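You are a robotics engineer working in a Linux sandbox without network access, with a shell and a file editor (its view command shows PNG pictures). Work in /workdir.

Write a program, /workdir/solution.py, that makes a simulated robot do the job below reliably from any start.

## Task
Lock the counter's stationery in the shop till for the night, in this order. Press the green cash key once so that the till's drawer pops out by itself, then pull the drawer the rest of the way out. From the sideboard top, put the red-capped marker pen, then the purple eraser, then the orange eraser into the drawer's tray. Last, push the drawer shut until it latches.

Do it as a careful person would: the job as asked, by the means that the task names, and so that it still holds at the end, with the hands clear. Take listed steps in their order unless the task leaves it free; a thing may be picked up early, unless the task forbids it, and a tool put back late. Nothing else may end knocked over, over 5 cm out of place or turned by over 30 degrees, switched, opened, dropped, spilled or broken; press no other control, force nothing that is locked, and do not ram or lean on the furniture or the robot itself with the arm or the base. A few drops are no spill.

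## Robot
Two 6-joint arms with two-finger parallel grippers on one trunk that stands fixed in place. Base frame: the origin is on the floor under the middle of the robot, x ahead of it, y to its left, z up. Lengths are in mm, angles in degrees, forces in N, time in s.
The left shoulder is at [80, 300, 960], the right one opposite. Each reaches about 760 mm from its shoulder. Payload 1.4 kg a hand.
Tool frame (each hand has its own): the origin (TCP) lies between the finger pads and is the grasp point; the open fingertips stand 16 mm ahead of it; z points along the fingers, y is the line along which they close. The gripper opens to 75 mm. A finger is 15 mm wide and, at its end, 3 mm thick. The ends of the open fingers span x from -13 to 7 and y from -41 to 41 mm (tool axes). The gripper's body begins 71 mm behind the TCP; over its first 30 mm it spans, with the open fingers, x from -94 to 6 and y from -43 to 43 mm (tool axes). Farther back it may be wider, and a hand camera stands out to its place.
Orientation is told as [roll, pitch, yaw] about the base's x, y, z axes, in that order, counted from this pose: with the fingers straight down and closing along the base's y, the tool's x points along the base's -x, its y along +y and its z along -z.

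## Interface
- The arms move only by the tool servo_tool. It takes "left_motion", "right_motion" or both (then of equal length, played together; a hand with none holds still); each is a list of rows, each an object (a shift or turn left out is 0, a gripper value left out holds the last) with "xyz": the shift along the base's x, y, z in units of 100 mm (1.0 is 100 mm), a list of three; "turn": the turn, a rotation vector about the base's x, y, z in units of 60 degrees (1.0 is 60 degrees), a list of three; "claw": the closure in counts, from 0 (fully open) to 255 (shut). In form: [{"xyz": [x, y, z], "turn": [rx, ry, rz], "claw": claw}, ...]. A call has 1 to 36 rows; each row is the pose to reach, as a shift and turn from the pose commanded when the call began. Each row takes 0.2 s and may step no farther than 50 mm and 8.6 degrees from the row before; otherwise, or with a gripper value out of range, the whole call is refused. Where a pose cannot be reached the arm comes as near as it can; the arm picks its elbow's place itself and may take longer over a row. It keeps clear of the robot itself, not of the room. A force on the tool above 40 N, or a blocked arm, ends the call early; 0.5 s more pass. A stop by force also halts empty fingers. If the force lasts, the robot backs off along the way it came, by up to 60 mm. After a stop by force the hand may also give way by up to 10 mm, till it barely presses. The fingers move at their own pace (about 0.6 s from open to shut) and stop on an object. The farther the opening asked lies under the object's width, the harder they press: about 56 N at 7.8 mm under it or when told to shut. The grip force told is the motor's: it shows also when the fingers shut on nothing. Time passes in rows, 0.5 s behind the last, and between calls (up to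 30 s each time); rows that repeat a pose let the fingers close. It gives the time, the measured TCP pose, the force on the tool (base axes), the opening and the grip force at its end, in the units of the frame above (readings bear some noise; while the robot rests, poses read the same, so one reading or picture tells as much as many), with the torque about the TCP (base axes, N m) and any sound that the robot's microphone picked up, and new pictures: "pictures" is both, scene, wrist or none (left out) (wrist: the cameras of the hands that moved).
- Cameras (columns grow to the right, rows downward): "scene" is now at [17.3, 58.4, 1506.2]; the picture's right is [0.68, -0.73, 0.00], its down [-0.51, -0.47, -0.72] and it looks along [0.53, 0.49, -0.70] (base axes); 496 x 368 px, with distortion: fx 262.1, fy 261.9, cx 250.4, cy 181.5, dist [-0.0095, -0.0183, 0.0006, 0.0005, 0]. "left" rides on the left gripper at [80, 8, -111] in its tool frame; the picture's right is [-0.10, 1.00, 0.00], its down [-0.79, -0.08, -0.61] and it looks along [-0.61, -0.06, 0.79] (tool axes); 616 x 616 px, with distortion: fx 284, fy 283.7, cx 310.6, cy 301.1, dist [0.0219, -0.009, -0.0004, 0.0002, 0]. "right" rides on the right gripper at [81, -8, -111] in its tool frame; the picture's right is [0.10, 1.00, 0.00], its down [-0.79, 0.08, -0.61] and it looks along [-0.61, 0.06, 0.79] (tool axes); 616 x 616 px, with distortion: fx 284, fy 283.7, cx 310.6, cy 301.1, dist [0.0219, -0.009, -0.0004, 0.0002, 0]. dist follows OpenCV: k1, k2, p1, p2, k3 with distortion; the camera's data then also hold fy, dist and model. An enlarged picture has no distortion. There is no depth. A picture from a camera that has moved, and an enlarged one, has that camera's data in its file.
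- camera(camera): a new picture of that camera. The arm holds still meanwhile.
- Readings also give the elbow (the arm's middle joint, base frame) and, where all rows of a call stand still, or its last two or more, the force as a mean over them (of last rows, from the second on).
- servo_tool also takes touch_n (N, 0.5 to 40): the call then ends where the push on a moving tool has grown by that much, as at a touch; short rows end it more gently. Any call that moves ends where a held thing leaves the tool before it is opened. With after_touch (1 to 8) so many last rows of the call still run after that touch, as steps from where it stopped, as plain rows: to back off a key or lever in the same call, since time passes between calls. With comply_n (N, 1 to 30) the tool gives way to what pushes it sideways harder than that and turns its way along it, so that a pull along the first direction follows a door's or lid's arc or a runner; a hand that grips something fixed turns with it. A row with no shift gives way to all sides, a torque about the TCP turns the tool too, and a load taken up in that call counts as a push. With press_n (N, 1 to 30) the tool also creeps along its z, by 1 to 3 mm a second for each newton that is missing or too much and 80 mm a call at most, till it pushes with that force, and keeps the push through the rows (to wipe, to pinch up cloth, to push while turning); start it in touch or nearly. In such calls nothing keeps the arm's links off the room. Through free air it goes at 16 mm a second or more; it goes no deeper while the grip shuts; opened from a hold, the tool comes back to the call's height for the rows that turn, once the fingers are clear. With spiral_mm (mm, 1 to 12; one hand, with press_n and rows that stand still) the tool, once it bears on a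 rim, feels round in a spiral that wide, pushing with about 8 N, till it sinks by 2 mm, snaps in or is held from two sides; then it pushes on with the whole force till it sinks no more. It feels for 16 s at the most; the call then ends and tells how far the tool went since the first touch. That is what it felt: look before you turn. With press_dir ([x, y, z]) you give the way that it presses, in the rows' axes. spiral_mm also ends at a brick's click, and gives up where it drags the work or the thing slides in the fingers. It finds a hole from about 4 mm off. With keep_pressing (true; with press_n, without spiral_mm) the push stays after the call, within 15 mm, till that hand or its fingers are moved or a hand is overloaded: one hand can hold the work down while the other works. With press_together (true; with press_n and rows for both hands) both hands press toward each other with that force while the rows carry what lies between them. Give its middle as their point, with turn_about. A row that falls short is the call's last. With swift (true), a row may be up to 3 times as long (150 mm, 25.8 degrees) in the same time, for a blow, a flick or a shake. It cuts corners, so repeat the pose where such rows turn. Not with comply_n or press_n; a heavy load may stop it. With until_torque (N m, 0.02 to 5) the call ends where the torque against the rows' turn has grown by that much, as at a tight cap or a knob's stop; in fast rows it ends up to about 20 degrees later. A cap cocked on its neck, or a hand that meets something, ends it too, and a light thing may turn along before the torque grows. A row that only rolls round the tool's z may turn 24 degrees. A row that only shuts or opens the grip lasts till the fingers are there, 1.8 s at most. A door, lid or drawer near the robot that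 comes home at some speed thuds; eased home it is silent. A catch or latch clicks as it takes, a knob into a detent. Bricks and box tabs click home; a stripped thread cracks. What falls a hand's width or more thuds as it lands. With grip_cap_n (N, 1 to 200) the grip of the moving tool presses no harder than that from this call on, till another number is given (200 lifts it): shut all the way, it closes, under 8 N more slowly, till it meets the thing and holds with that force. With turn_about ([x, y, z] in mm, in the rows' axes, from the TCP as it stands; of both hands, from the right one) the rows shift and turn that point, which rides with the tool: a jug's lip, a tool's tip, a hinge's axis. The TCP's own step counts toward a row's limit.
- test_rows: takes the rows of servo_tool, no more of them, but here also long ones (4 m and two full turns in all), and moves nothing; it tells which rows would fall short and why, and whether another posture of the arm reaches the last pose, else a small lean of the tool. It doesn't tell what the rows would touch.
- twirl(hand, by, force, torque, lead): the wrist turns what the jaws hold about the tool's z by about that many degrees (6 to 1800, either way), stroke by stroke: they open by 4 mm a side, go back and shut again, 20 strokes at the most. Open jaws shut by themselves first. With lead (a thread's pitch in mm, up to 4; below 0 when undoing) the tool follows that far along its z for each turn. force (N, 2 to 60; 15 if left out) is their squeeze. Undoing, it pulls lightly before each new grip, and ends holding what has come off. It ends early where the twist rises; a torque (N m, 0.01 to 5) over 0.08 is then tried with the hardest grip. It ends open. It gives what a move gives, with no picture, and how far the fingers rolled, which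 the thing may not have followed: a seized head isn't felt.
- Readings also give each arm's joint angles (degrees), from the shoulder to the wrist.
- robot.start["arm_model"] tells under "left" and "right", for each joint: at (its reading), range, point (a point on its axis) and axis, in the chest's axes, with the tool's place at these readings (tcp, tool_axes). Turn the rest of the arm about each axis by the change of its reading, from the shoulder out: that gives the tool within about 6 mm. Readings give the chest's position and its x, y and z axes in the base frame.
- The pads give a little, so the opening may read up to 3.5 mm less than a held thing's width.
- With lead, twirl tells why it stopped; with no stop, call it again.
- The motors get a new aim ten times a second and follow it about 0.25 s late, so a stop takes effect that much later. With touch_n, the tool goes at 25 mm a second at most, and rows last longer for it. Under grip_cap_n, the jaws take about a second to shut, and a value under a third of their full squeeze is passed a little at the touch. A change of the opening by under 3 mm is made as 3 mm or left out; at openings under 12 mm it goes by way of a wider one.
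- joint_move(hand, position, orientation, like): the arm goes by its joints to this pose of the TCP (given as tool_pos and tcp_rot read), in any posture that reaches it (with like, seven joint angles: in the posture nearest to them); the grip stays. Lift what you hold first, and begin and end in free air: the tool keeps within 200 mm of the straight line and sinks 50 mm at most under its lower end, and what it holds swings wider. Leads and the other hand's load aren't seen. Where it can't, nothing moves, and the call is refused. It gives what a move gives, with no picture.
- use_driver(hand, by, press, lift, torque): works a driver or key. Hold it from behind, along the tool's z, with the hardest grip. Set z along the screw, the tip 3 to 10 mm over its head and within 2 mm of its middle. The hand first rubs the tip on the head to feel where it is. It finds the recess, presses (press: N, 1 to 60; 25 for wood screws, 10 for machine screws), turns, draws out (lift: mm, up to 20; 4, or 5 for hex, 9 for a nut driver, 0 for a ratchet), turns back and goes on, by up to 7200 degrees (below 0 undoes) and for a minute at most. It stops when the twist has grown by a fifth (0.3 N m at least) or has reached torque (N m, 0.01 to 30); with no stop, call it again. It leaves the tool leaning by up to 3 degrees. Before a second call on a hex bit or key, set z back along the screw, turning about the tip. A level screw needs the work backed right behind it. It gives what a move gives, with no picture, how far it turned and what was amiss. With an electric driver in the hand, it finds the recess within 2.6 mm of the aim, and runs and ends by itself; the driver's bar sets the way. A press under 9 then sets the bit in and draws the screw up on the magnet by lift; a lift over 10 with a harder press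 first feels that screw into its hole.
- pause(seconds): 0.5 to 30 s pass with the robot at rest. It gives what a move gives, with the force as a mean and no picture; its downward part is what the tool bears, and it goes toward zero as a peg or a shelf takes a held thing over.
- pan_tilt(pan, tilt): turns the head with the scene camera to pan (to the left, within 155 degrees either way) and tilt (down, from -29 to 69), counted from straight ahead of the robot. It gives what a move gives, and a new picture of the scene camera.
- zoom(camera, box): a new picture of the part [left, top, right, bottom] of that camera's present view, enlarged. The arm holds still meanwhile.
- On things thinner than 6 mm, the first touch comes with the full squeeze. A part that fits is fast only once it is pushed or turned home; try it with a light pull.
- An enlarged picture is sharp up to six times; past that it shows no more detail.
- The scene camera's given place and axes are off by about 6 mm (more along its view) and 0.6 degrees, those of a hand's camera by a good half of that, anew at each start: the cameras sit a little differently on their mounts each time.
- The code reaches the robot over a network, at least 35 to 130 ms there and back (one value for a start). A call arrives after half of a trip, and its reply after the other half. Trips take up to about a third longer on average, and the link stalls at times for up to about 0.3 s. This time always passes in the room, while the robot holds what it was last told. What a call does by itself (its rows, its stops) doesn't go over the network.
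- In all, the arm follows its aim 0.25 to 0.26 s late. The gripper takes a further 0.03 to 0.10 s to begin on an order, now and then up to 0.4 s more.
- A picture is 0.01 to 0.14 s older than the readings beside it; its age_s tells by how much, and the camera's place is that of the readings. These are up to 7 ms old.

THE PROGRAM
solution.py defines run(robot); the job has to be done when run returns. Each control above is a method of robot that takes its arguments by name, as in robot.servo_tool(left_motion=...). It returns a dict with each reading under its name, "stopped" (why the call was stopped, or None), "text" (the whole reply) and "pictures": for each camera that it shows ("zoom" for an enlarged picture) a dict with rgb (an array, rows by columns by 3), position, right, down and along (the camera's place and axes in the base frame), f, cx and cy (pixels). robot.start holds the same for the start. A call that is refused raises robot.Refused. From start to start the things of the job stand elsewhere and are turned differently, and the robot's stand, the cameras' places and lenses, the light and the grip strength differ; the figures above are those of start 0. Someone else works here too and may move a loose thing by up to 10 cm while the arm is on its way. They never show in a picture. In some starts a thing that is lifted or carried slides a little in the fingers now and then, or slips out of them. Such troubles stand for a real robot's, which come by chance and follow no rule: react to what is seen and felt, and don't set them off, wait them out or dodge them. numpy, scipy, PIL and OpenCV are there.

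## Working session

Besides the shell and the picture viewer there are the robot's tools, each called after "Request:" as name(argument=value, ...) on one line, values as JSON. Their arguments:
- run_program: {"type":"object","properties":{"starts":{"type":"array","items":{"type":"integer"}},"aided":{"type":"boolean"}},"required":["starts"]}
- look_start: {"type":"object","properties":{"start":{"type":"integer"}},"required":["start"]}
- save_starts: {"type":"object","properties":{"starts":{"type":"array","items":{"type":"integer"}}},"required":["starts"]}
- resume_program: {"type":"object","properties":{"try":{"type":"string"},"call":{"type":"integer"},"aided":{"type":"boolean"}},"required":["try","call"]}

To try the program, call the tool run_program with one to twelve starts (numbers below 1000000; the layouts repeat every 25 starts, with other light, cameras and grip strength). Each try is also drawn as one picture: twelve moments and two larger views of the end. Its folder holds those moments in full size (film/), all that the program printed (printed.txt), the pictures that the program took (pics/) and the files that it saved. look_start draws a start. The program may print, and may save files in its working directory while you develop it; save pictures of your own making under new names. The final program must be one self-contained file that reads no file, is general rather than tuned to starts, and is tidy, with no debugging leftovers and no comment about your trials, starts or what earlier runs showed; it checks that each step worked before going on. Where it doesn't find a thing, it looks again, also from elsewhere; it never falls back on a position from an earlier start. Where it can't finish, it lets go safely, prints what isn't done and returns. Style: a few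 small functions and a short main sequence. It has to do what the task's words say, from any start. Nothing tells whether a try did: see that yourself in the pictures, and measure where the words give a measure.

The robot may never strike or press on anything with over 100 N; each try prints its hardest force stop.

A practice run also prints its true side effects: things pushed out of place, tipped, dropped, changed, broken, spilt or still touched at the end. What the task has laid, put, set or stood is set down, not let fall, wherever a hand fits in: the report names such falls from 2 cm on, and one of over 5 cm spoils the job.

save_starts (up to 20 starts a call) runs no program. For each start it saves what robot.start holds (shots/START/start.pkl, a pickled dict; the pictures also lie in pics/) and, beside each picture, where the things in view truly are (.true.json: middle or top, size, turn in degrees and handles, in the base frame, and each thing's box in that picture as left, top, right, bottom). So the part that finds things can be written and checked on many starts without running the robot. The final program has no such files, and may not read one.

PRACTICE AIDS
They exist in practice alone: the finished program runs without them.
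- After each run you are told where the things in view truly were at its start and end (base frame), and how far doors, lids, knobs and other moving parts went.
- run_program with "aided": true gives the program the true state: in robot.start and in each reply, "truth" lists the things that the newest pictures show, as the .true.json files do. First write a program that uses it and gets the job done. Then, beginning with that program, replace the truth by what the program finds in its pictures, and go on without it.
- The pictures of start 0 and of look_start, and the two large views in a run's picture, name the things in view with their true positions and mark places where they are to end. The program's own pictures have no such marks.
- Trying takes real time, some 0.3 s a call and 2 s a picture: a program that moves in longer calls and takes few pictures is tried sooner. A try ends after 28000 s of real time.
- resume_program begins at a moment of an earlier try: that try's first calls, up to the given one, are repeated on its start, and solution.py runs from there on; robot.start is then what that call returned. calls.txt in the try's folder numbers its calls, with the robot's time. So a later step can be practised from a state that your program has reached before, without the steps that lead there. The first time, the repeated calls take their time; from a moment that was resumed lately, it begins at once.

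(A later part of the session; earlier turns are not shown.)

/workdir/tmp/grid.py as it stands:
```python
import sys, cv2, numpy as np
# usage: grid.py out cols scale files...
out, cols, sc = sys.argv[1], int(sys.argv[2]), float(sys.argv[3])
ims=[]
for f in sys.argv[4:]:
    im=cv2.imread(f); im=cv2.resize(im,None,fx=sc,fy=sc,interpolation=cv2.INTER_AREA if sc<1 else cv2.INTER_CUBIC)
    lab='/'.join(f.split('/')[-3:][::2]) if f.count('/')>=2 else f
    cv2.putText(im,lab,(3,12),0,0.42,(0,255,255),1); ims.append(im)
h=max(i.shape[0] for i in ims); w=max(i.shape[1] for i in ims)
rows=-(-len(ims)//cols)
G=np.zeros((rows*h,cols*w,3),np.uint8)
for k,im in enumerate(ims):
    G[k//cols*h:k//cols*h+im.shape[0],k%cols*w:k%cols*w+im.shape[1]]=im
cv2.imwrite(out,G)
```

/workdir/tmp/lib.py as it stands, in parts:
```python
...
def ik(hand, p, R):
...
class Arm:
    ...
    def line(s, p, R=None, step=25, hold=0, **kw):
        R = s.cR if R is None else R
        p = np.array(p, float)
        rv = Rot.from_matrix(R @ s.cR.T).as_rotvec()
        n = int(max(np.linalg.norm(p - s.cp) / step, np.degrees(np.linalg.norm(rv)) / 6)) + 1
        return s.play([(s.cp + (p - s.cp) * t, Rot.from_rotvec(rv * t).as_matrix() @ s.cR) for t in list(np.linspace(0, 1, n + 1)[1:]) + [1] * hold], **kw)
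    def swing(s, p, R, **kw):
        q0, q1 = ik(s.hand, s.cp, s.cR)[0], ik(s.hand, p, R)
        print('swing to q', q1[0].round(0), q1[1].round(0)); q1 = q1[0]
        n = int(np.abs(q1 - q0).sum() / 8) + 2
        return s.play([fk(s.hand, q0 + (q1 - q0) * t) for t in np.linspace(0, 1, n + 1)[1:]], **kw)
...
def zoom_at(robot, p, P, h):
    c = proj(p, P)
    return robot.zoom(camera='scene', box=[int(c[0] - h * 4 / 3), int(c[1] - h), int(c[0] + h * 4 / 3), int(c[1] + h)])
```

Request:
run_program(starts=[16], aided=true)

```text
start 16: the program ran to its end; ended at 21 s after 17 calls; force stops 0; side effects: none; picture: runs/004_start16/film.png
truly, at the start (base frame, mm): cash till key middle [610.0, -232.0, 934.0], slid to -0.0 (shut 0.0, open 4.0); till drawer middle [626.0, -120.0, 832.0], slid to 0.0 (shut 0.0, open 150.0); marker pen middle [538.0, 206.0, 809.0], turned -15.0 degrees; till coin tray top [567.0, -120.0, 816.0], turned -90.0 degrees; eraser middle [533.0, 136.0, 806.0], turned -155.0 degrees; eraser middle [610.0, 99.0, 806.0], turned 104.0 degrees; coin middle [560.0, 240.0, 801.0], turned -90.0 degrees; clear till key middle [610.0, -176.0, 934.0], slid to -0.0 (shut 0.0, open 4.0); one pound fifty till key middle [610.0, -120.0, 934.0], slid to -0.0 (shut 0.0, open 4.0); fifty pence till key middle [610.0, -64.0, 934.0], slid to -0.0 (shut 0.0, open 4.0); top sideboard drawer middle [632.0, 360.0, 630.0], slid to 0.0 (shut 0.0, open 308.0); bag of carded red buttons middle [520.0, -625.0, 765.0], turned -86.0 degrees; twenty pence till key middle [610.0, -8.0, 934.0], slid to -0.0 (shut 0.0, open 4.0); shop till middle [680.0, -120.0, 902.0], turned -90.0 degrees; cash box lid middle [778.0, 270.0, 876.0], turned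 to -0.0 degrees (shut 0.0, open 105.0); cash box middle [780.0, 270.0, 826.0], turned -90.0 degrees
truly, at the end (base frame, mm): cash till key middle [610.0, -232.0, 934.0], slid to -0.0 (shut 0.0, open 4.0); till drawer middle [523.0, -120.0, 832.0], slid to 102.3 (shut 0.0, open 150.0); marker pen middle [538.0, 206.0, 809.0], turned -15.0 degrees; till coin tray top [465.0, -120.0, 816.0], turned -90.0 degrees; eraser middle [533.0, 136.0, 806.0], turned -155.0 degrees; eraser middle [610.0, 99.0, 806.0], turned 104.0 degrees; coin middle [560.0, 240.0, 801.0], turned -90.0 degrees; bag of carded red buttons middle [520.0, -625.0, 765.0], turned -86.0 degrees; top sideboard drawer middle [632.0, 360.0, 630.0], slid to 0.0 (shut 0.0, open 308.0); bag of carded blue buttons middle [455.0, -725.0, 765.0], turned -95.0 degrees; twenty pence till key middle [610.0, -8.0, 934.0], slid to -0.0 (shut 0.0, open 4.0); cash box lid middle [778.0, 270.0, 876.0], turned to -0.0 degrees (shut 0.0, open 105.0); clear till key middle [610.0, -176.0, 934.0], slid to -0.0 (shut 0.0, open 4.0); cash box middle [780.0, 270.0, 826.0], turned -90.0 degrees; fifty pence till key middle [610.0, -64.0, 934.0], slid to -0.0 (shut 0.0, open 4.0); one pound fifty till key middle [610.0, -120.0, 934.0], slid to -0.0 (shut 0.0, open 4.0)
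truly, parts that move: cash till key slides from 0 (shut) to 4 (open) mm: -0 at the start, -0 to 4 on the way, -0 at the end; till drawer slides from 0 (shut) to 150 (open) mm: 0 at the start, 0 to 102.3 on the way, 102.3 at the end; clear till key slides from 0 (shut) to 4 (open) mm: -0 at the start, -0 to -0 on the way, -0 at the end; one pound fifty till key slides from 0 (shut) to 4 (open) mm: -0 at the start, -0 to -0 on the way, -0 at the end; fifty pence till key slides from 0 (shut) to 4 (open) mm: -0 at the start, -0 to -0 on the way, -0 at the end; top sideboard drawer slides from 0 (shut) to 308 (open) mm: 0 at the start, 0 to 0 on the way, 0 at the end; twenty pence till key slides from 0 (shut) to 4 (open) mm: -0 at the start, -0 to -0 on the way, -0 at the end; cash box lid turns from 0 (shut) to 105 (open) degrees: -0 at the start, -0 to -0 on the way, -0 at the end
02.4  983.9] err [-1.8 -0.1 -5.7] [-0.   0.7 -0.1] F [-2.5, -0.5, -2.1] w 0.0 34.3 stop None {}
swing to q [ 7. 37. 53. 50.  0.  0.] 30.0
 t 5.5 cmd [ 599.8 -233.3 1020.3] err [-4.4 -1.1  2.3] [-0.3  0.2 -0.2] F [-4.8, -2.6, -2.4] w 0.0 34.7 stop None {}
 t 6.5 cmd [ 599.8 -233.3  980.3] err [-0.3 -0.6 -6.8] [-0.3  0.9 -0.2] F [9.9, 1.2, 2.1] w 0.0 35.3 stop None {}
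 t 7.8 cmd [ 599.8 -233.3  970.3] err [-0.5 -0.6 -7.5] [-0.4  1.  -0.2] F [6.5, 0.3, 0.7] w 0.0 35.1 stop None {}
 t 9.0 cmd [ 599.8 -233.3  965.3] err [ 0.3 -0.7 -5. ] [-0.3  0.8 -0.2] F [5.4, 0.3, 0.6] w 0.0 35.2 stop None {}
 t 10.2 cmd [ 599.8 -233.3  960.3] err [ 0.1 -0.3 -3.8] [-0.3  0.6 -0.2] F [6.0, 0.6, 2.5] w 0.0 35.4 stop None {}
 t 11.3 cmd [ 599.8 -233.3  955.3] err [ 0.3 -0.2 -1.2] [-0.3  0.3 -0.2] F [7.4, -0.1, 3.1] w 0.0 35.1 stop None {'heard': 'click'}
 t 12.5 cmd [ 599.8 -233.3  950.3] err [ 0.9 -0.8  3.6] [-0.2  0.1 -0.2] F [6.8, 0.1, 4.8] w 0.0 35.0 stop None {}
 t 13.7 cmd [ 599.8 -233.3  945.3] err [ 2.4 -0.4  8.3] [-0.2 -0.6 -0.2] F [5.5, 0.5, 4.3] w 0.0 35.0 stop None {}
 t 14.9 cmd [ 599.8 -233.3  940.3] err [ 2.4 -0.7 12.8] [-0.1 -1.3 -0.2] F [3.2, -0.6, 5.5] w 0.0 35.0 stop None {}
t: 14.9
left_tool_pos: [398.5, 298.3, 884.4]
left_tcp_rot: [-0.3, -0.3, -0.4]
left_ft_force: [-0.2, -0.4, 0.0]
left_mean force: [0.09, -0.44, -0.06]
left_torque: [0.0, 0.0, -0.05]
left_gripper_width: 75.0
left_grasp_force: 0.1
left_joint angles: [0.1, 26.8, 0.0, 93.3, 59.6, 89.7, -0.3]
left_elbow: [198.9, 299.9, 1196.0]
right_tool_pos: [602.2, -234.0, 953.1]
right_tcp_rot: [-0.3, -41.3, 7.0]
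right_ft_force: [3.2, -0.6, 5.5]
right_mean force: [4.07, 0.5, 4.89]
right_torque: [-0.04, 0.11, -0.01]
right_gripper_width: 0.0
right_grasp_force: 35.0
right_joint angles: [7.0, 34.3, 0.0, 72.9, 31.5, 90.3, 0.0]
right_elbow: [228.0, -279.0, 1178.1]
right joints allow a turn about the tool's z of: [120.0, -120.0]
chest position: [-0.0, -0.0, 959.9]
chest axes: [[1.0, 0.0, 0.0001], [0.0, 1.0, 0.0], [-0.0001, 0.0, 1.0]]
head pan, tilt: [-10.0, 50.0]
 t 16.1 cmd [ 599.8 -233.3 1010.3] err [ 0.1 -1.8  4. ] [-0.2 -0.6 -0.3] F [-6.2, -1.8, -3.8] w 0.0 34.3 stop None {}
swing to q [-28.   3.  97.  60.  -3.  -7.] 130.0
 t 20.4 cmd [ 350. -450. 1000.] err [ 1.9 -1.3 -0.9] [-0.2 -0.2 -0.3] F [4.1, -1.4, 2.5] w 0.0 34.7 stop None {}
[{'name': 'till drawer', 'centre': [523.0, -120.0, 832.0], 'handles': [[397.0, -120.0, 850.0]], 'moves': 'slides', 'axis': [-1.0, 0.0, 0.0], 'now': 102.3, 'shut_open': [0.0, 150.0]}]
```

```bash
cd /workdir; R=runs/004_start16/pics; ls $R/*.png; python3 tmp/grid.py tmp/a.png 3 1.0 $R/00[1-9]_right.png $R/01*_right.png $R/*_zoom.png
```

```text
runs/004_start16/pics/000_left.png
runs/004_start16/pics/000_right.png
runs/004_start16/pics/000_scene.png
runs/004_start16/pics/001_scene.png
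runs/004_start16/pics/003_right.png
runs/004_start16/pics/004_right.png
runs/004_start16/pics/006_zoom.png
runs/004_start16/pics/015_zoom.png
runs/004_start16/pics/016_right.png
runs/004_start16/pics/019_zoom.png
runs/004_start16/pics/020_zoom.png
```

View /workdir/tmp/a.png

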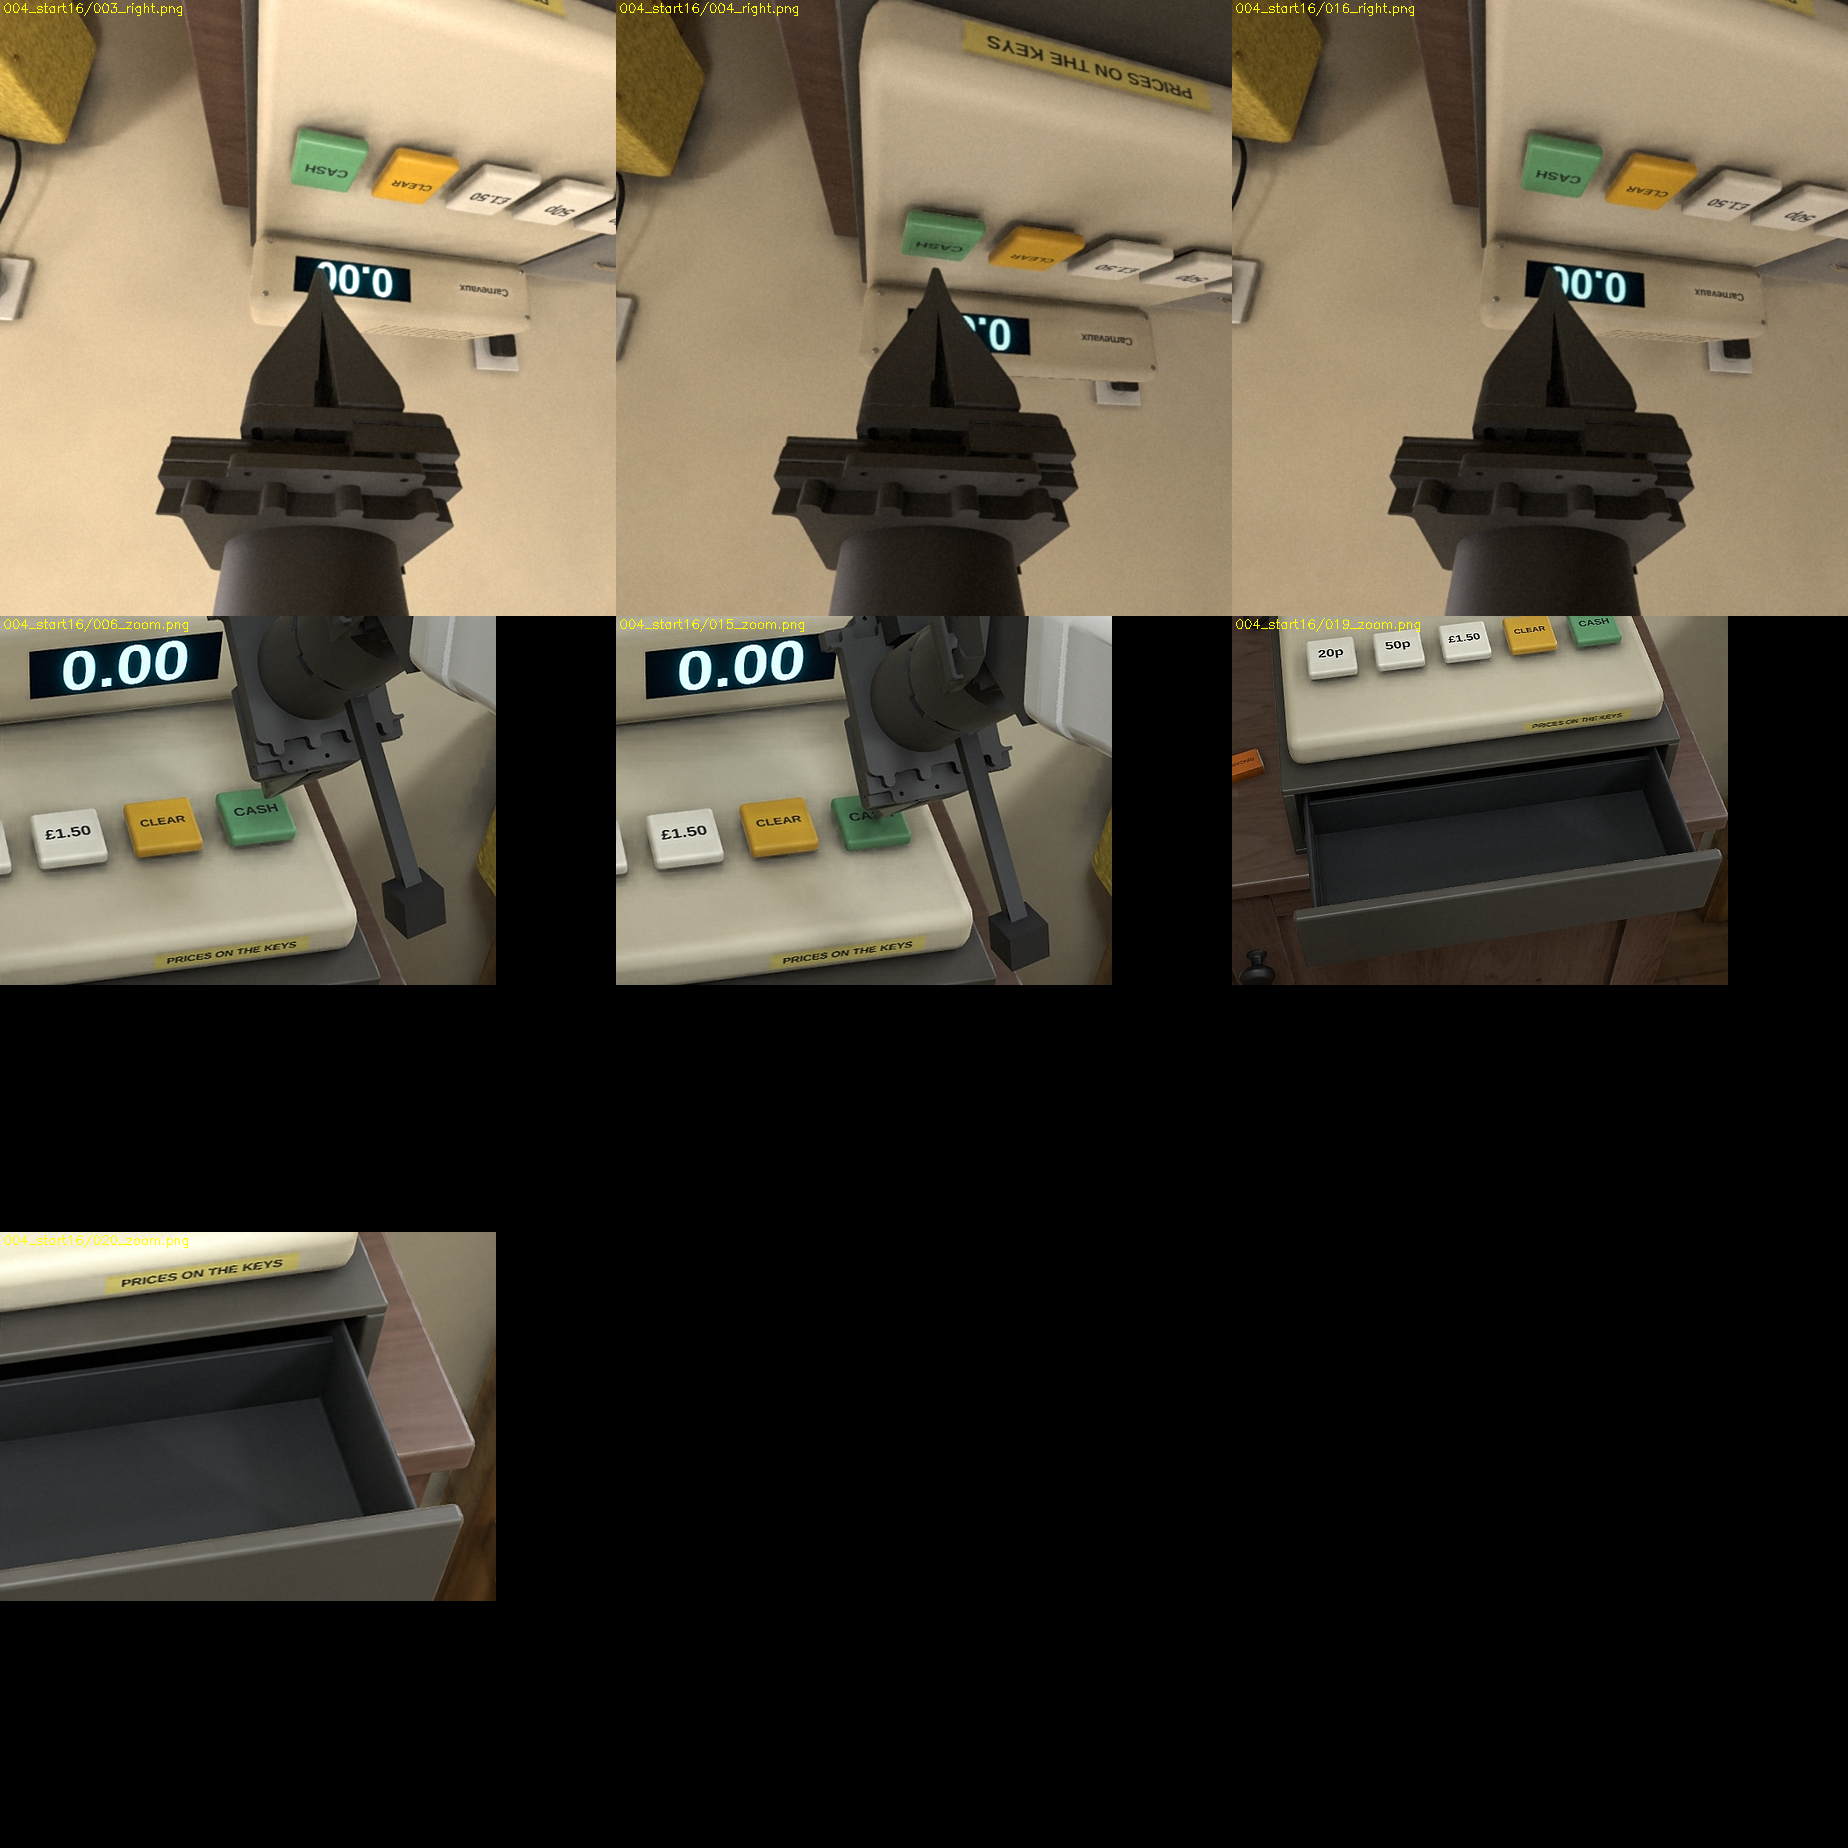

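```bash
cd /workdir; cat > tmp/cam.py <<'EOF'
import numpy as np, cv2, json
from scipy.spatial.transform import Rotation as Rot
from scipy.optimize import least_squares
def load(path):
    p = json.load(open(path.replace('.png', '.json')))
    p = {k: (np.array(v, float) if isinstance(v, list) else v) for k, v in p.items()}
    p['rgb'] = cv2.imread(path)[:, :, ::-1].copy()
    return p
def axes(p): return np.array([p['right'], p['down'], p['along']])
def project(p, P):
    c = (np.asarray(P, float) - p['position']) @ axes(p).T
    x, y = c[..., 0] / c[..., 2], c[..., 1] / c[..., 2]
    k1, k2, p1, p2, k3 = p.get('dist', np.zeros(5))
    r = x * x + y * y; g = 1 + k1 * r + k2 * r * r
    x, y = x * g + 2 * p1 * x * y + p2 * (r + 2 * x * x), y * g + p1 * (r + 2 * y * y) + 2 * p2 * x * y
    return np.stack([p['cx'] + p['f'] * x, p['cy'] + p.get('fy', p['f']) * y], -1)
def rays(p, px):
    K = np.array([[p['f'], 0, p['cx']], [0, p.get('fy', p['f']), p['cy']], [0, 0, 1]])
    n = cv2.undistortPoints(np.asarray(px, float).reshape(-1, 1, 2), K, np.asarray(p.get('dist', np.zeros(5))))[:, 0]
    return np.c_[n, np.ones(len(n))] @ axes(p)
def onplane(p, px, z, ax=2):
    d = rays(p, px); return p['position'] + d * ((z - p['position'][ax]) / d[:, ax])[:, None]
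def moved(p, x):
    R = Rot.from_rotvec(np.radians(x[3:])).as_matrix()
    return {**p, 'position': p['position'] + x[:3], **{k: R @ p[k] for k in ('right', 'down', 'along')}}
EOF
python3 - <<'EOF'
import sys; sys.path.insert(0,'tmp')
from cam import *
R='runs/003_start16/pics/'
a=load(R+'002_zoom.png'); b=load(R+'004_zoom.png')
cv2.imwrite('tmp/a.png',cv2.resize(a['rgb'][:,:,::-1],None,fx=3,fy=3,interpolation=cv2.INTER_CUBIC))
c=load('runs/004_start16/pics/019_zoom.png')
im=(255*(c['rgb'][:,:,::-1]/255.)**0.6).astype(np.uint8)
cv2.imwrite('tmp/b.png',cv2.resize(im,None,fx=3,fy=3,interpolation=cv2.INTER_CUBIC))
EOF
```

```text
(no output)
```

View /workdir/tmp/a.png

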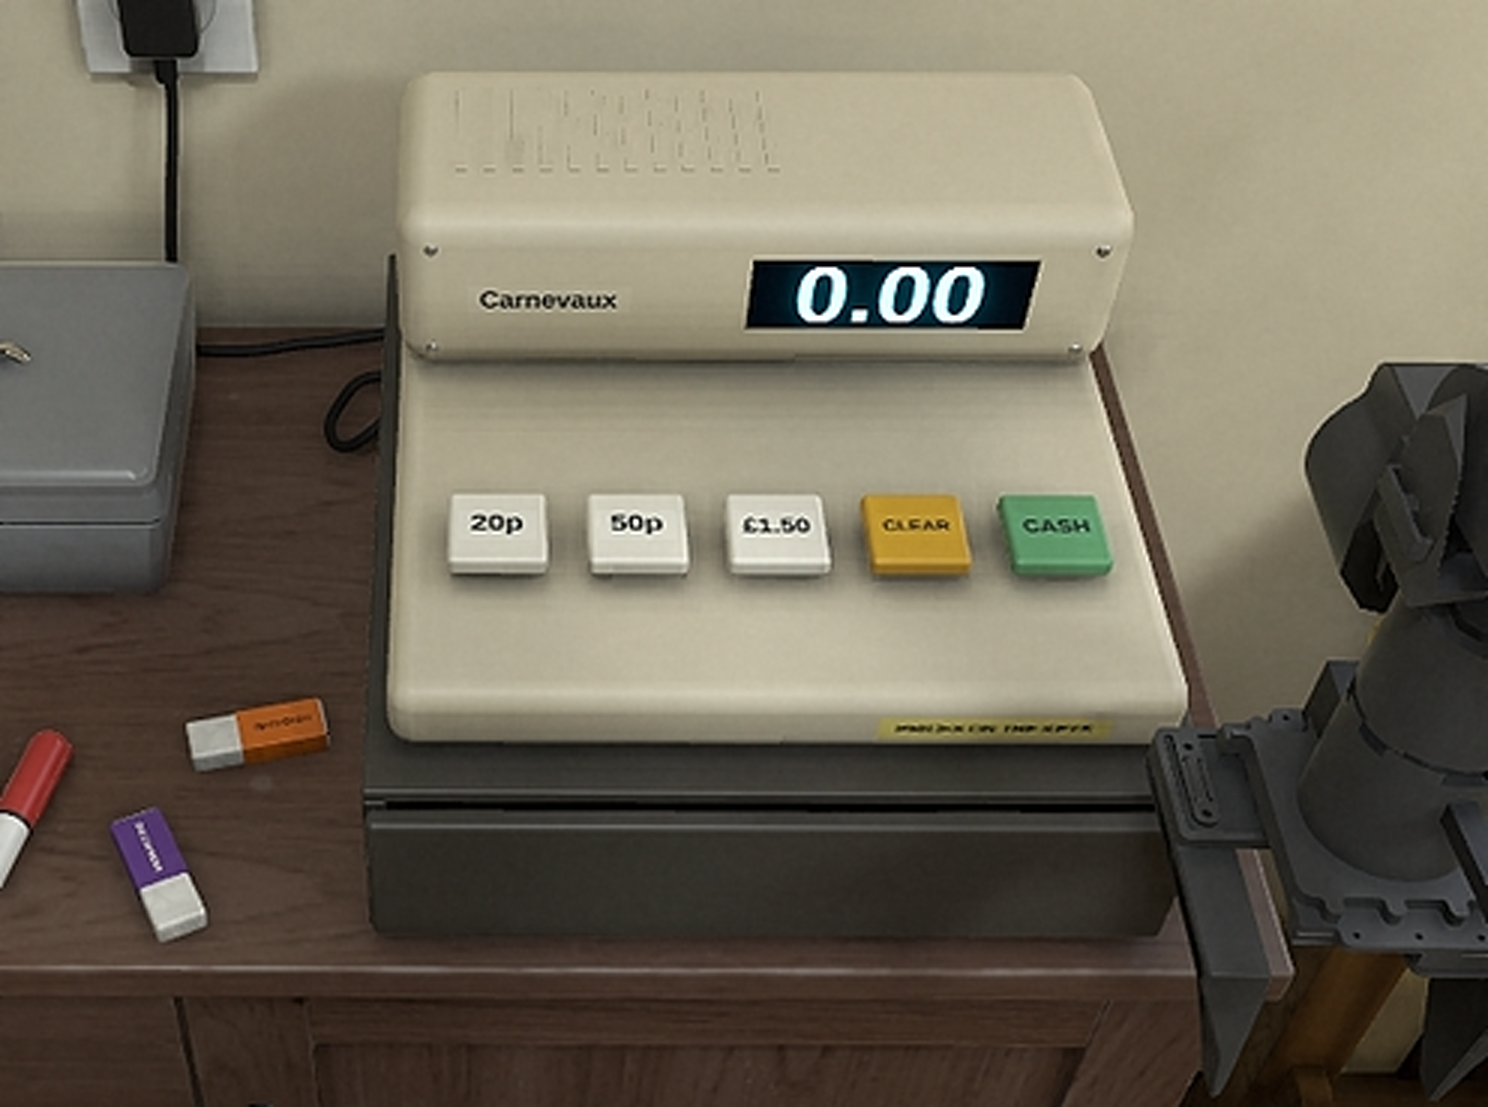

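View /workdir/tmp/b.png

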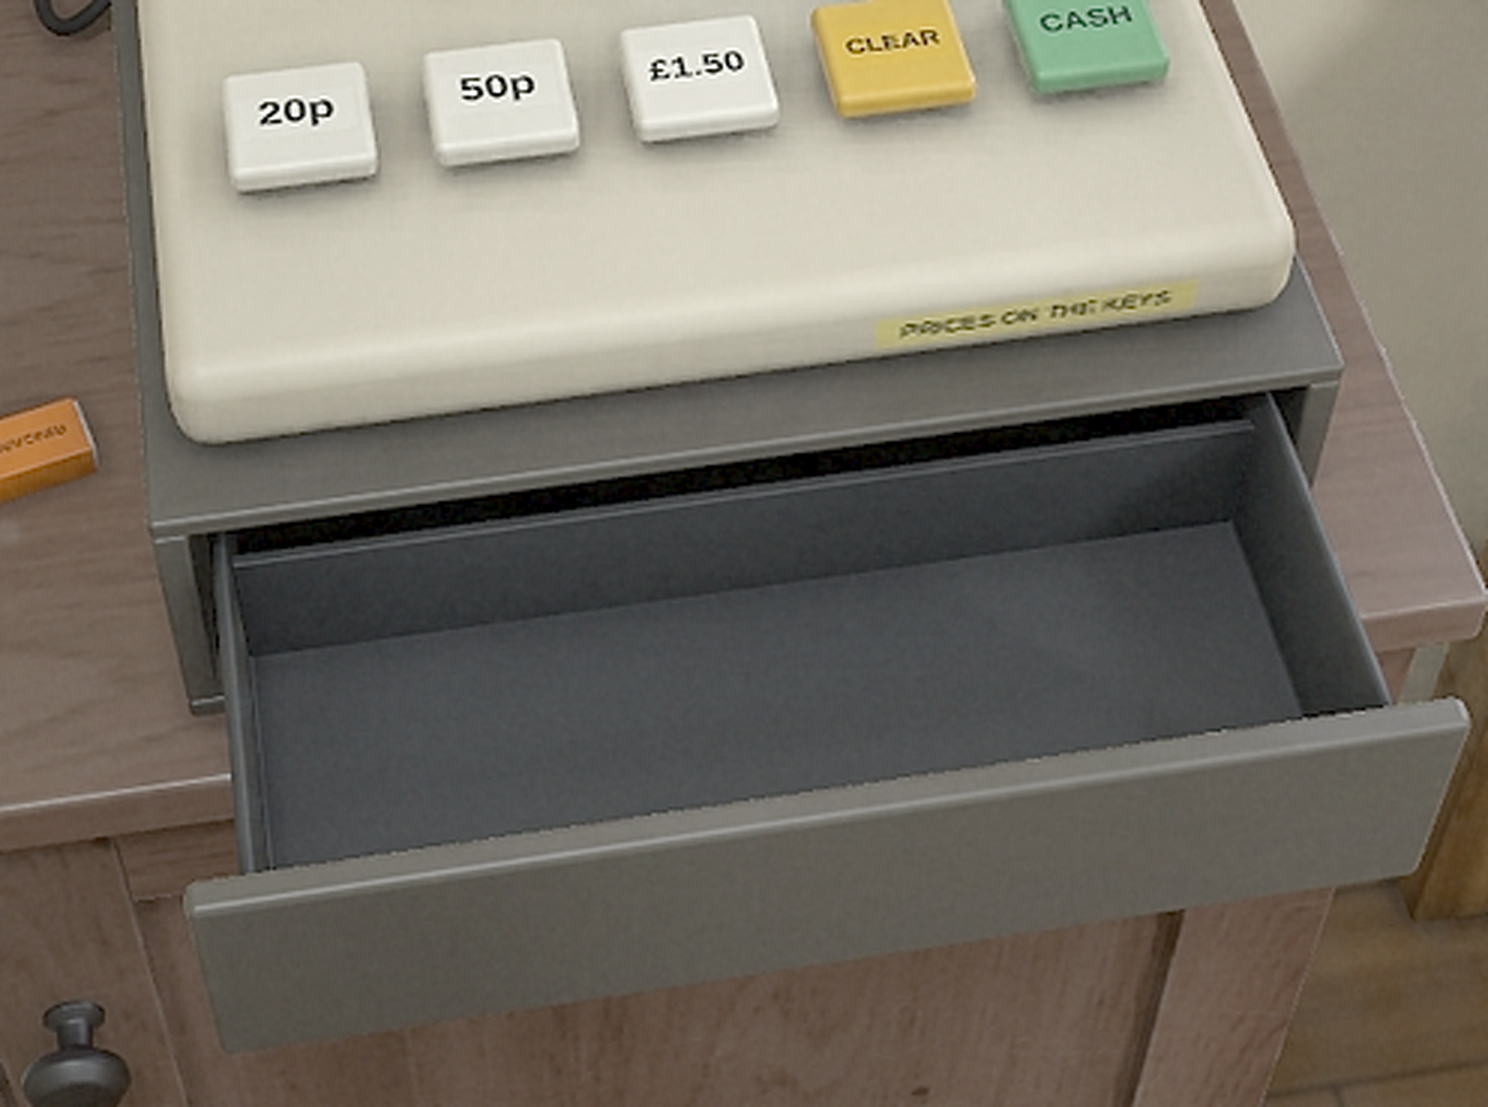

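```bash
cd /workdir; python3 - <<'EOF'
import sys; sys.path.insert(0,'tmp')
from cam import *
np.set_printoptions(suppress=True,precision=1)
a=load('runs/003_start16/pics/002_zoom.png'); c=load('runs/004_start16/pics/019_zoom.png')
px=lambda L:(np.array(L,float)+.5)/3-.5
C=np.array([680,-120,800.])
keys=np.array([[-70,v,138] for v in (112,56,0,-56,-112)])+C
def fit(p,P,U):
    r=least_squares(lambda x:np.r_[(project(moved(p,x),P)-px(U)).ravel()/.5,x[:3]/6,x[3:]/.6],np.zeros(6)); print(r.x.round(2),r.fun.round(1)); return moved(p,r.x)
A=fit(a,np.r_[keys,[[533,136,812],[610,99,812]]],[[498,527],[637,527],[777,528],[916,528],[1056,529],[159,870],[257,728]])
Cc=fit(c,np.r_[keys,[C+[-170,165,0]]],[[298,117],[499,92],[697,67],[893,44],[1086,21],[192,716]])
print('base top corners for z'); 
for z in (875,880,885,890): print(z,onplane(Cc,px([[152,528],[1341,368]]),z)-C)
print('plate top front corners')
for z in (865,870,875,880): print(z,onplane(Cc,px([[188,908],[1470,718],[188,886],[1456,700]]),z)-C)
print('plate bottom');
for z in (800,803,806): print(z,onplane(Cc,px([[225,1053],[1418,872]]),z)-C)
print('tray floor back',onplane(Cc,px([[255,657],[1232,520]]),816)-C)
for z in (850,855,860,865): print('tray back top',z,onplane(Cc,px([[236,564],[1253,426],[1388,705],[244,875]]),z)-C)
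print('sideboard edge',onplane(Cc,px([[10,808],[1484,590]]),800)-C, onplane(A,px([[200,328]]),800)-C)
for u in (0,20,30,40,50): print('display',u,(onplane(A,px([[753,261],[1040,261],[746,328],[1025,328],[750,360],[750,218],[430,250],[1103,250]]),680+u,0)-C).tolist().__repr__()[:0],onplane(A,px([[753,261],[1040,261],[746,328],[1025,328],[750,360],[750,218],[430,250],[1103,250]]),680+u,0)[:,1:].ravel()-np.tile(C[1:],8))
for z in (920,925): print('deck',z,onplane(A,px([[392,690],[1186,690],[750,360]]),z)-C)
print('key corners',onplane(A,px([[1000,495],[1094,495],[1112,563],[1012,563]]),938)-C)
print('cash box',onplane(A,px([[160,592]]),800)-C)
EOF
```

```text
[-4.5  2.1  8.6  0.1 -0.1  0.1] [-0.1  0.7  0.2  0.6 -0.  -0.1  0.4 -0.1  0.2 -0.8 -0.9 -1.1  0.1  0.8
 -0.7  0.4  1.4  0.2 -0.2  0.2]
[-3.9 -1.  12.7  0.2  0.1  0.5] [ 0.1 -1.2  0.1 -0.5  0.2  0.3 -0.2  0.1 -0.4  0.1  0.1  1.2 -0.6 -0.2
  2.1  0.3  0.2  0.8]
base top corners for z
875 [[-157.5  165.6   75. ]
 [-157.  -170.8   75. ]]
880 [[-161.4  165.1   80. ]
 [-160.9 -168.7   80. ]]
885 [[-165.2  164.6   85. ]
 [-164.8 -166.5   85. ]]
890 [[-169.1  164.1   90. ]
 [-168.7 -164.3   90. ]]
plate top front corners
865 [[-270.5  164.1   65. ]
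 [-270.1 -171.2   65. ]
 [-264.2  163.7   65. ]
 [-264.1 -169.4   65. ]]
870 [[-273.4  163.6   70. ]
 [-273.  -169.    70. ]
 [-267.2  163.2   70. ]
 [-267.1 -167.3   70. ]]
875 [[-276.4  163.2   75. ]
 [-276.  -166.9   75. ]
 [-270.2  162.8   75. ]
 [-270.1 -165.2   75. ]]
880 [[-279.3  162.7   80. ]
 [-278.9 -164.7   80. ]
 [-273.2  162.3   80. ]
 [-273.1 -163.1   80. ]]
plate bottom
800 [[-277.6  163.     0. ]
 [-277.9 -167.5    0. ]]
803 [[-279.2  162.8    3. ]
 [-279.5 -166.4    3. ]]
806 [[-280.8  162.5    6. ]
 [-281.  -165.2    6. ]]
tray floor back [[-163.1  144.5   16. ]
 [-162.5 -146.1   16. ]]
tray back top 850 [[-154.7  145.4   50. ]
 [-154.5 -149.6   50. ]
 [-253.6 -157.2   50. ]
 [-254.4  150.6   50. ]]
tray back top 855 [[-158.4  145.1   55. ]
 [-158.2 -147.7   55. ]
 [-256.6 -155.2   55. ]
 [-257.4  150.2   55. ]]
tray back top 860 [[-162.2  144.8   60. ]
 [-162.  -145.8   60. ]
 [-259.6 -153.3   60. ]
 [-260.4  149.9   60. ]]
tray back top 865 [[-165.9  144.5   65. ]
 [-165.7 -143.9   65. ]
 [-262.6 -151.3   65. ]
 [-263.4  149.6   65. ]]
sideboard edge [[-191.8  217.7    0. ]
 [-189.1 -218.5    0. ]] [[227.2 272.   -0. ]]
display 0  [  11.6  216.  -101.4  215.9   11.   182.7 -102.5  182.6    7.6  166.1
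   15.   236.3  138.9  221.4 -125.   221.1]
display 20  [   8.2  200.9 -108.3  200.8    7.5  166.6 -109.4  166.5    4.1  149.4
   11.7  221.8  139.4  206.5 -132.6  206.2]
display 30  [   6.5  193.4 -111.7  193.2    5.8  158.6 -112.8  158.4    2.3  141.1
   10.   214.6  139.6  199.  -136.4  198.7]
display 40  [   4.8  185.8 -115.2  185.7    4.1  150.5 -116.3  150.4    0.5  132.8
    8.4  207.4  139.9  191.6 -140.2  191.3]
display 50  [   3.1  178.3 -118.6  178.1    2.4  142.4 -119.8  142.3   -1.2  124.5
    6.7  200.1  140.2  184.1 -144.   183.8]
deck 920 [[-140.5  153.3  120. ]
 [-140.6 -152.7  120. ]
 [  55.4   -2.2  120. ]]
deck 925 [[-144.8  153.   125. ]
 [-144.9 -150.4  125. ]
 [  49.4   -1.1  125. ]]
key corners [[ -51.   -92.6  138. ]
 [ -51.1 -130.9  138. ]
 [ -89.8 -130.3  138. ]
 [ -89.8  -90.8  138. ]]
cash box [[ 26.8 273.9   0. ]]
```

```bash
cd /workdir
cat tmp/lib.py - > solution.py <<'EOF'
def run(robot):
    p = robot.pan_tilt(pan=0, tilt=30)['pictures']['scene']
    a = Arm(robot, 'left')
    a.line(a.cp + [0, 0, 100])
    P = np.array([480, -20, 1240.])
    view = (P + [0, 80, 0] - p['position']); view[1] = 0; view /= np.linalg.norm(view)
    z = np.array([0, -1., 0])
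    for y in (view, np.cross(view, z), -np.cross(view, z)):
        R = np.c_[np.cross(y, z), y, z]
        q, m = ik('left', P, R)
        if abs(q[5]) > 118 or abs(q[3]) > 88: print('skip', q); continue
        a.swing(P, R, claw=0)
        zoom_at(robot, p, P + [0, 90, 0], 62)
        a.line(P, R, claw=255, hold=5)
        zoom_at(robot, p, P + [0, 90, 0], 62)
        print('POSE', a.p.tolist(), a.R.tolist())
EOF
python3 - <<'EOF'
import sys; sys.path.insert(0,'tmp')
from lib import *
P=np.array([480,-20,1240.]); view=np.array([450,0,-270.]);view/=np.linalg.norm(view); z=np.array([0,-1.,0])
for y in (view,-view,np.cross(view,z),-np.cross(view,z)):
    print(ik('left',P,np.c_[np.cross(y,z),y,z]))
EOF
```

```text
(array([-19.13937756,  32.15462564,  49.69734914,   8.14802521,
        70.86062244, -30.96375653]), np.float64(25.169102120029265))
(array([-21.13147061,  17.64711983,  88.20727506, -15.85439489,
        68.86852939, 149.03624347]), np.float64(105.11950015615952))
(array([ -18.55340603,   31.68594295,   64.61214308,   -6.29808603,
         71.44659397, -120.96375653]), np.float64(49.98175062434939))
(array([-21.88630499,  15.4877129 ,  77.26495556,  -2.75266846,
        68.11369501,  59.03624347]), np.float64(77.23172232398213))
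```

Request:
run_program(starts=[5])

```text
start 5: the program ran to its end; ended at 19 s after 10 calls; force stops 0; side effects: none; picture: runs/005_start5/film.png
truly, at the start (base frame, mm): cash till key middle [710.0, -232.0, 934.0], slid to -0.0 (shut 0.0, open 4.0); till drawer middle [726.0, -120.0, 832.0], slid to 0.0 (shut 0.0, open 150.0); marker pen middle [687.0, 274.0, 810.0], turned 37.0 degrees; eraser middle [629.0, 85.0, 806.0], turned 164.0 degrees; eraser middle [734.0, 160.0, 806.0], turned 3.0 degrees; clear till key middle [710.0, -176.0, 934.0], slid to -0.0 (shut 0.0, open 4.0); one pound fifty till key middle [710.0, -120.0, 934.0], slid to -0.0 (shut 0.0, open 4.0); fifty pence till key middle [710.0, -64.0, 934.0], slid to -0.0 (shut 0.0, open 4.0); bag of carded red buttons middle [620.0, -625.0, 765.0], turned -86.0 degrees; top sideboard drawer middle [732.0, 360.0, 630.0], slid to 0.0 (shut 0.0, open 308.0); twenty pence till key middle [710.0, -8.0, 934.0], slid to -0.0 (shut 0.0, open 4.0)
truly, at the end (base frame, mm): cash till key middle [710.0, -232.0, 934.0], slid to -0.0 (shut 0.0, open 4.0); till drawer middle [726.0, -120.0, 832.0], slid to 0.0 (shut 0.0, open 150.0); marker pen middle [687.0, 274.0, 810.0], turned 37.0 degrees; till coin tray top [667.0, -120.0, 816.0], turned -90.0 degrees; eraser middle [629.0, 85.0, 806.0], turned 164.0 degrees; eraser middle [734.0, 160.0, 806.0], turned 3.0 degrees; clear till key middle [710.0, -176.0, 934.0], slid to -0.0 (shut 0.0, open 4.0); twenty pence till key middle [710.0, -8.0, 934.0], slid to -0.0 (shut 0.0, open 4.0); fifty pence till key middle [710.0, -64.0, 934.0], slid to -0.0 (shut 0.0, open 4.0); one pound fifty till key middle [710.0, -120.0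, 934.0], slid to -0.0 (shut 0.0, open 4.0); bag of carded red buttons middle [620.0, -625.0, 765.0], turned -86.0 degrees
truly, parts that move: cash till key slides from 0 (shut) to 4 (open) mm: -0 at the start, -0 to -0 on the way, -0 at the end; till drawer slides from 0 (shut) to 150 (open) mm: 0 at the start, 0 to 0 on the way, 0 at the end; clear till key slides from 0 (shut) to 4 (open) mm: -0 at the start, -0 to -0 on the way, -0 at the end; one pound fifty till key slides from 0 (shut) to 4 (open) mm: -0 at the start, -0 to -0 on the way, -0 at the end; fifty pence till key slides from 0 (shut) to 4 (open) mm: -0 at the start, -0 to -0 on the way, -0 at the end; top sideboard drawer slides from 0 (shut) to 308 (open) mm: 0 at the start, 0 to 0 on the way, 0 at the end; twenty pence till key slides from 0 (shut) to 4 (open) mm: -0 at the start, -0 to -0 on the way, -0 at the end
 t 2.8 cmd [399.4 303.  985.8] err [ 0.3  0.2 -4.7] [-0.   0.6  0.1] F [-3.2, -0.5, -3.2] w 75.0 0.1 stop None {}
swing to q [-19.  33.  49.   8.  71. -34.] 25.0
 t 9.4 cmd [ 480.  -20. 1240.] err [1.2 2.8 2.6] [ 0.2 -0.1  0.5] F [1.9, -0.6, 2.4] w 75.0 0.1 stop None {}
 t 11.8 cmd [ 480.  -20. 1240.] err [1.  2.3 2.5] [ 0.2 -0.1  0.4] F [-1.5, 1.3, -1.6] w 0.0 42.6 stop None {}
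POSE [481.0, -17.7, 1242.5] [[-0.5548435823718247, 0.831920396296365, 0.007553365269810097], [-0.0009683857178855448, 0.008433247408354105, -0.9999639706345679], [-0.8319541221304825, -0.554830906280687, -0.003873513372888049]]
skip [ -18.59820686   31.31217828   65.61859734   -6.93077561   71.40179314
 -123.84642033]
swing to q [-22.  16.  76.  -2.  68.  56.] 75.0
 t 16.5 cmd [ 480.  -20. 1240.] err [ 4.4  0.1 -5.5] [ 0.2  1.  -0. ] F [4.2, -1.6, 1.8] w 75.0 0.2 stop None {}
 t 18.7 cmd [ 480.  -20. 1240.] err [ 4.2 -0.3 -5.8] [ 0.2  0.8 -0. ] F [3.0, -1.0, 1.6] w 0.0 42.6 stop None {}
POSE [484.2, -20.3, 1234.2] [[0.8231351148263768, 0.5678455130176219, -0.00023682382055689732], [0.0014366432530057427, -0.002499578340980725, -0.9999958440735051], [-0.5678437450531015, 0.8231313537059999, -0.0028732821297469888]]
```

```bash
cd /workdir; python3 - <<'EOF'
import sys,glob; sys.path.insert(0,'tmp')
from cam import *
poses=[eval(l[5:].replace('] [[','], [[')) for l in open('runs/005_start5/printed.txt') if l.startswith('POSE')]
fs=sorted(glob.glob('runs/005_start5/pics/*zoom.png')); out=[]
for k,f in enumerate(fs):
    c=load(f); p,R=map(np.array,poses[k//2])
    zz,aa=np.meshgrid(np.arange(50,-290,-.4),np.arange(-120,120,.4))
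    L=np.stack([aa,0*aa,zz],-1) if k<2 else np.stack([0*aa-10,aa,zz],-1)
    U=project(c,L@R.T+p).astype(np.float32)
    im=cv2.remap((255*(c['rgb'][:,:,::-1]/255.)**.6).astype(np.uint8),U[...,0],U[...,1],cv2.INTER_CUBIC)
    for z in range(40,-290,-20):
        x=int((50-z)/.4); cv2.line(im,(x,0),(x,8 if z%100 else 600),(0,0,255),1); cv2.putText(im,str(z),(x-12,20),0,.35,(0,0,255))
    for a in range(-100,120,20):
        y=int((a+120)/.4); cv2.line(im,(0,y),(8 if a else 850,y),(0,0,255),1); cv2.putText(im,str(a),(10,y+4),0,.35,(0,0,255))
    out.append(im)
cv2.imwrite('tmp/a.png',np.vstack([np.hstack(out[:2]),np.hstack(out[2:])]))
EOF
```

```text
(no output)
```

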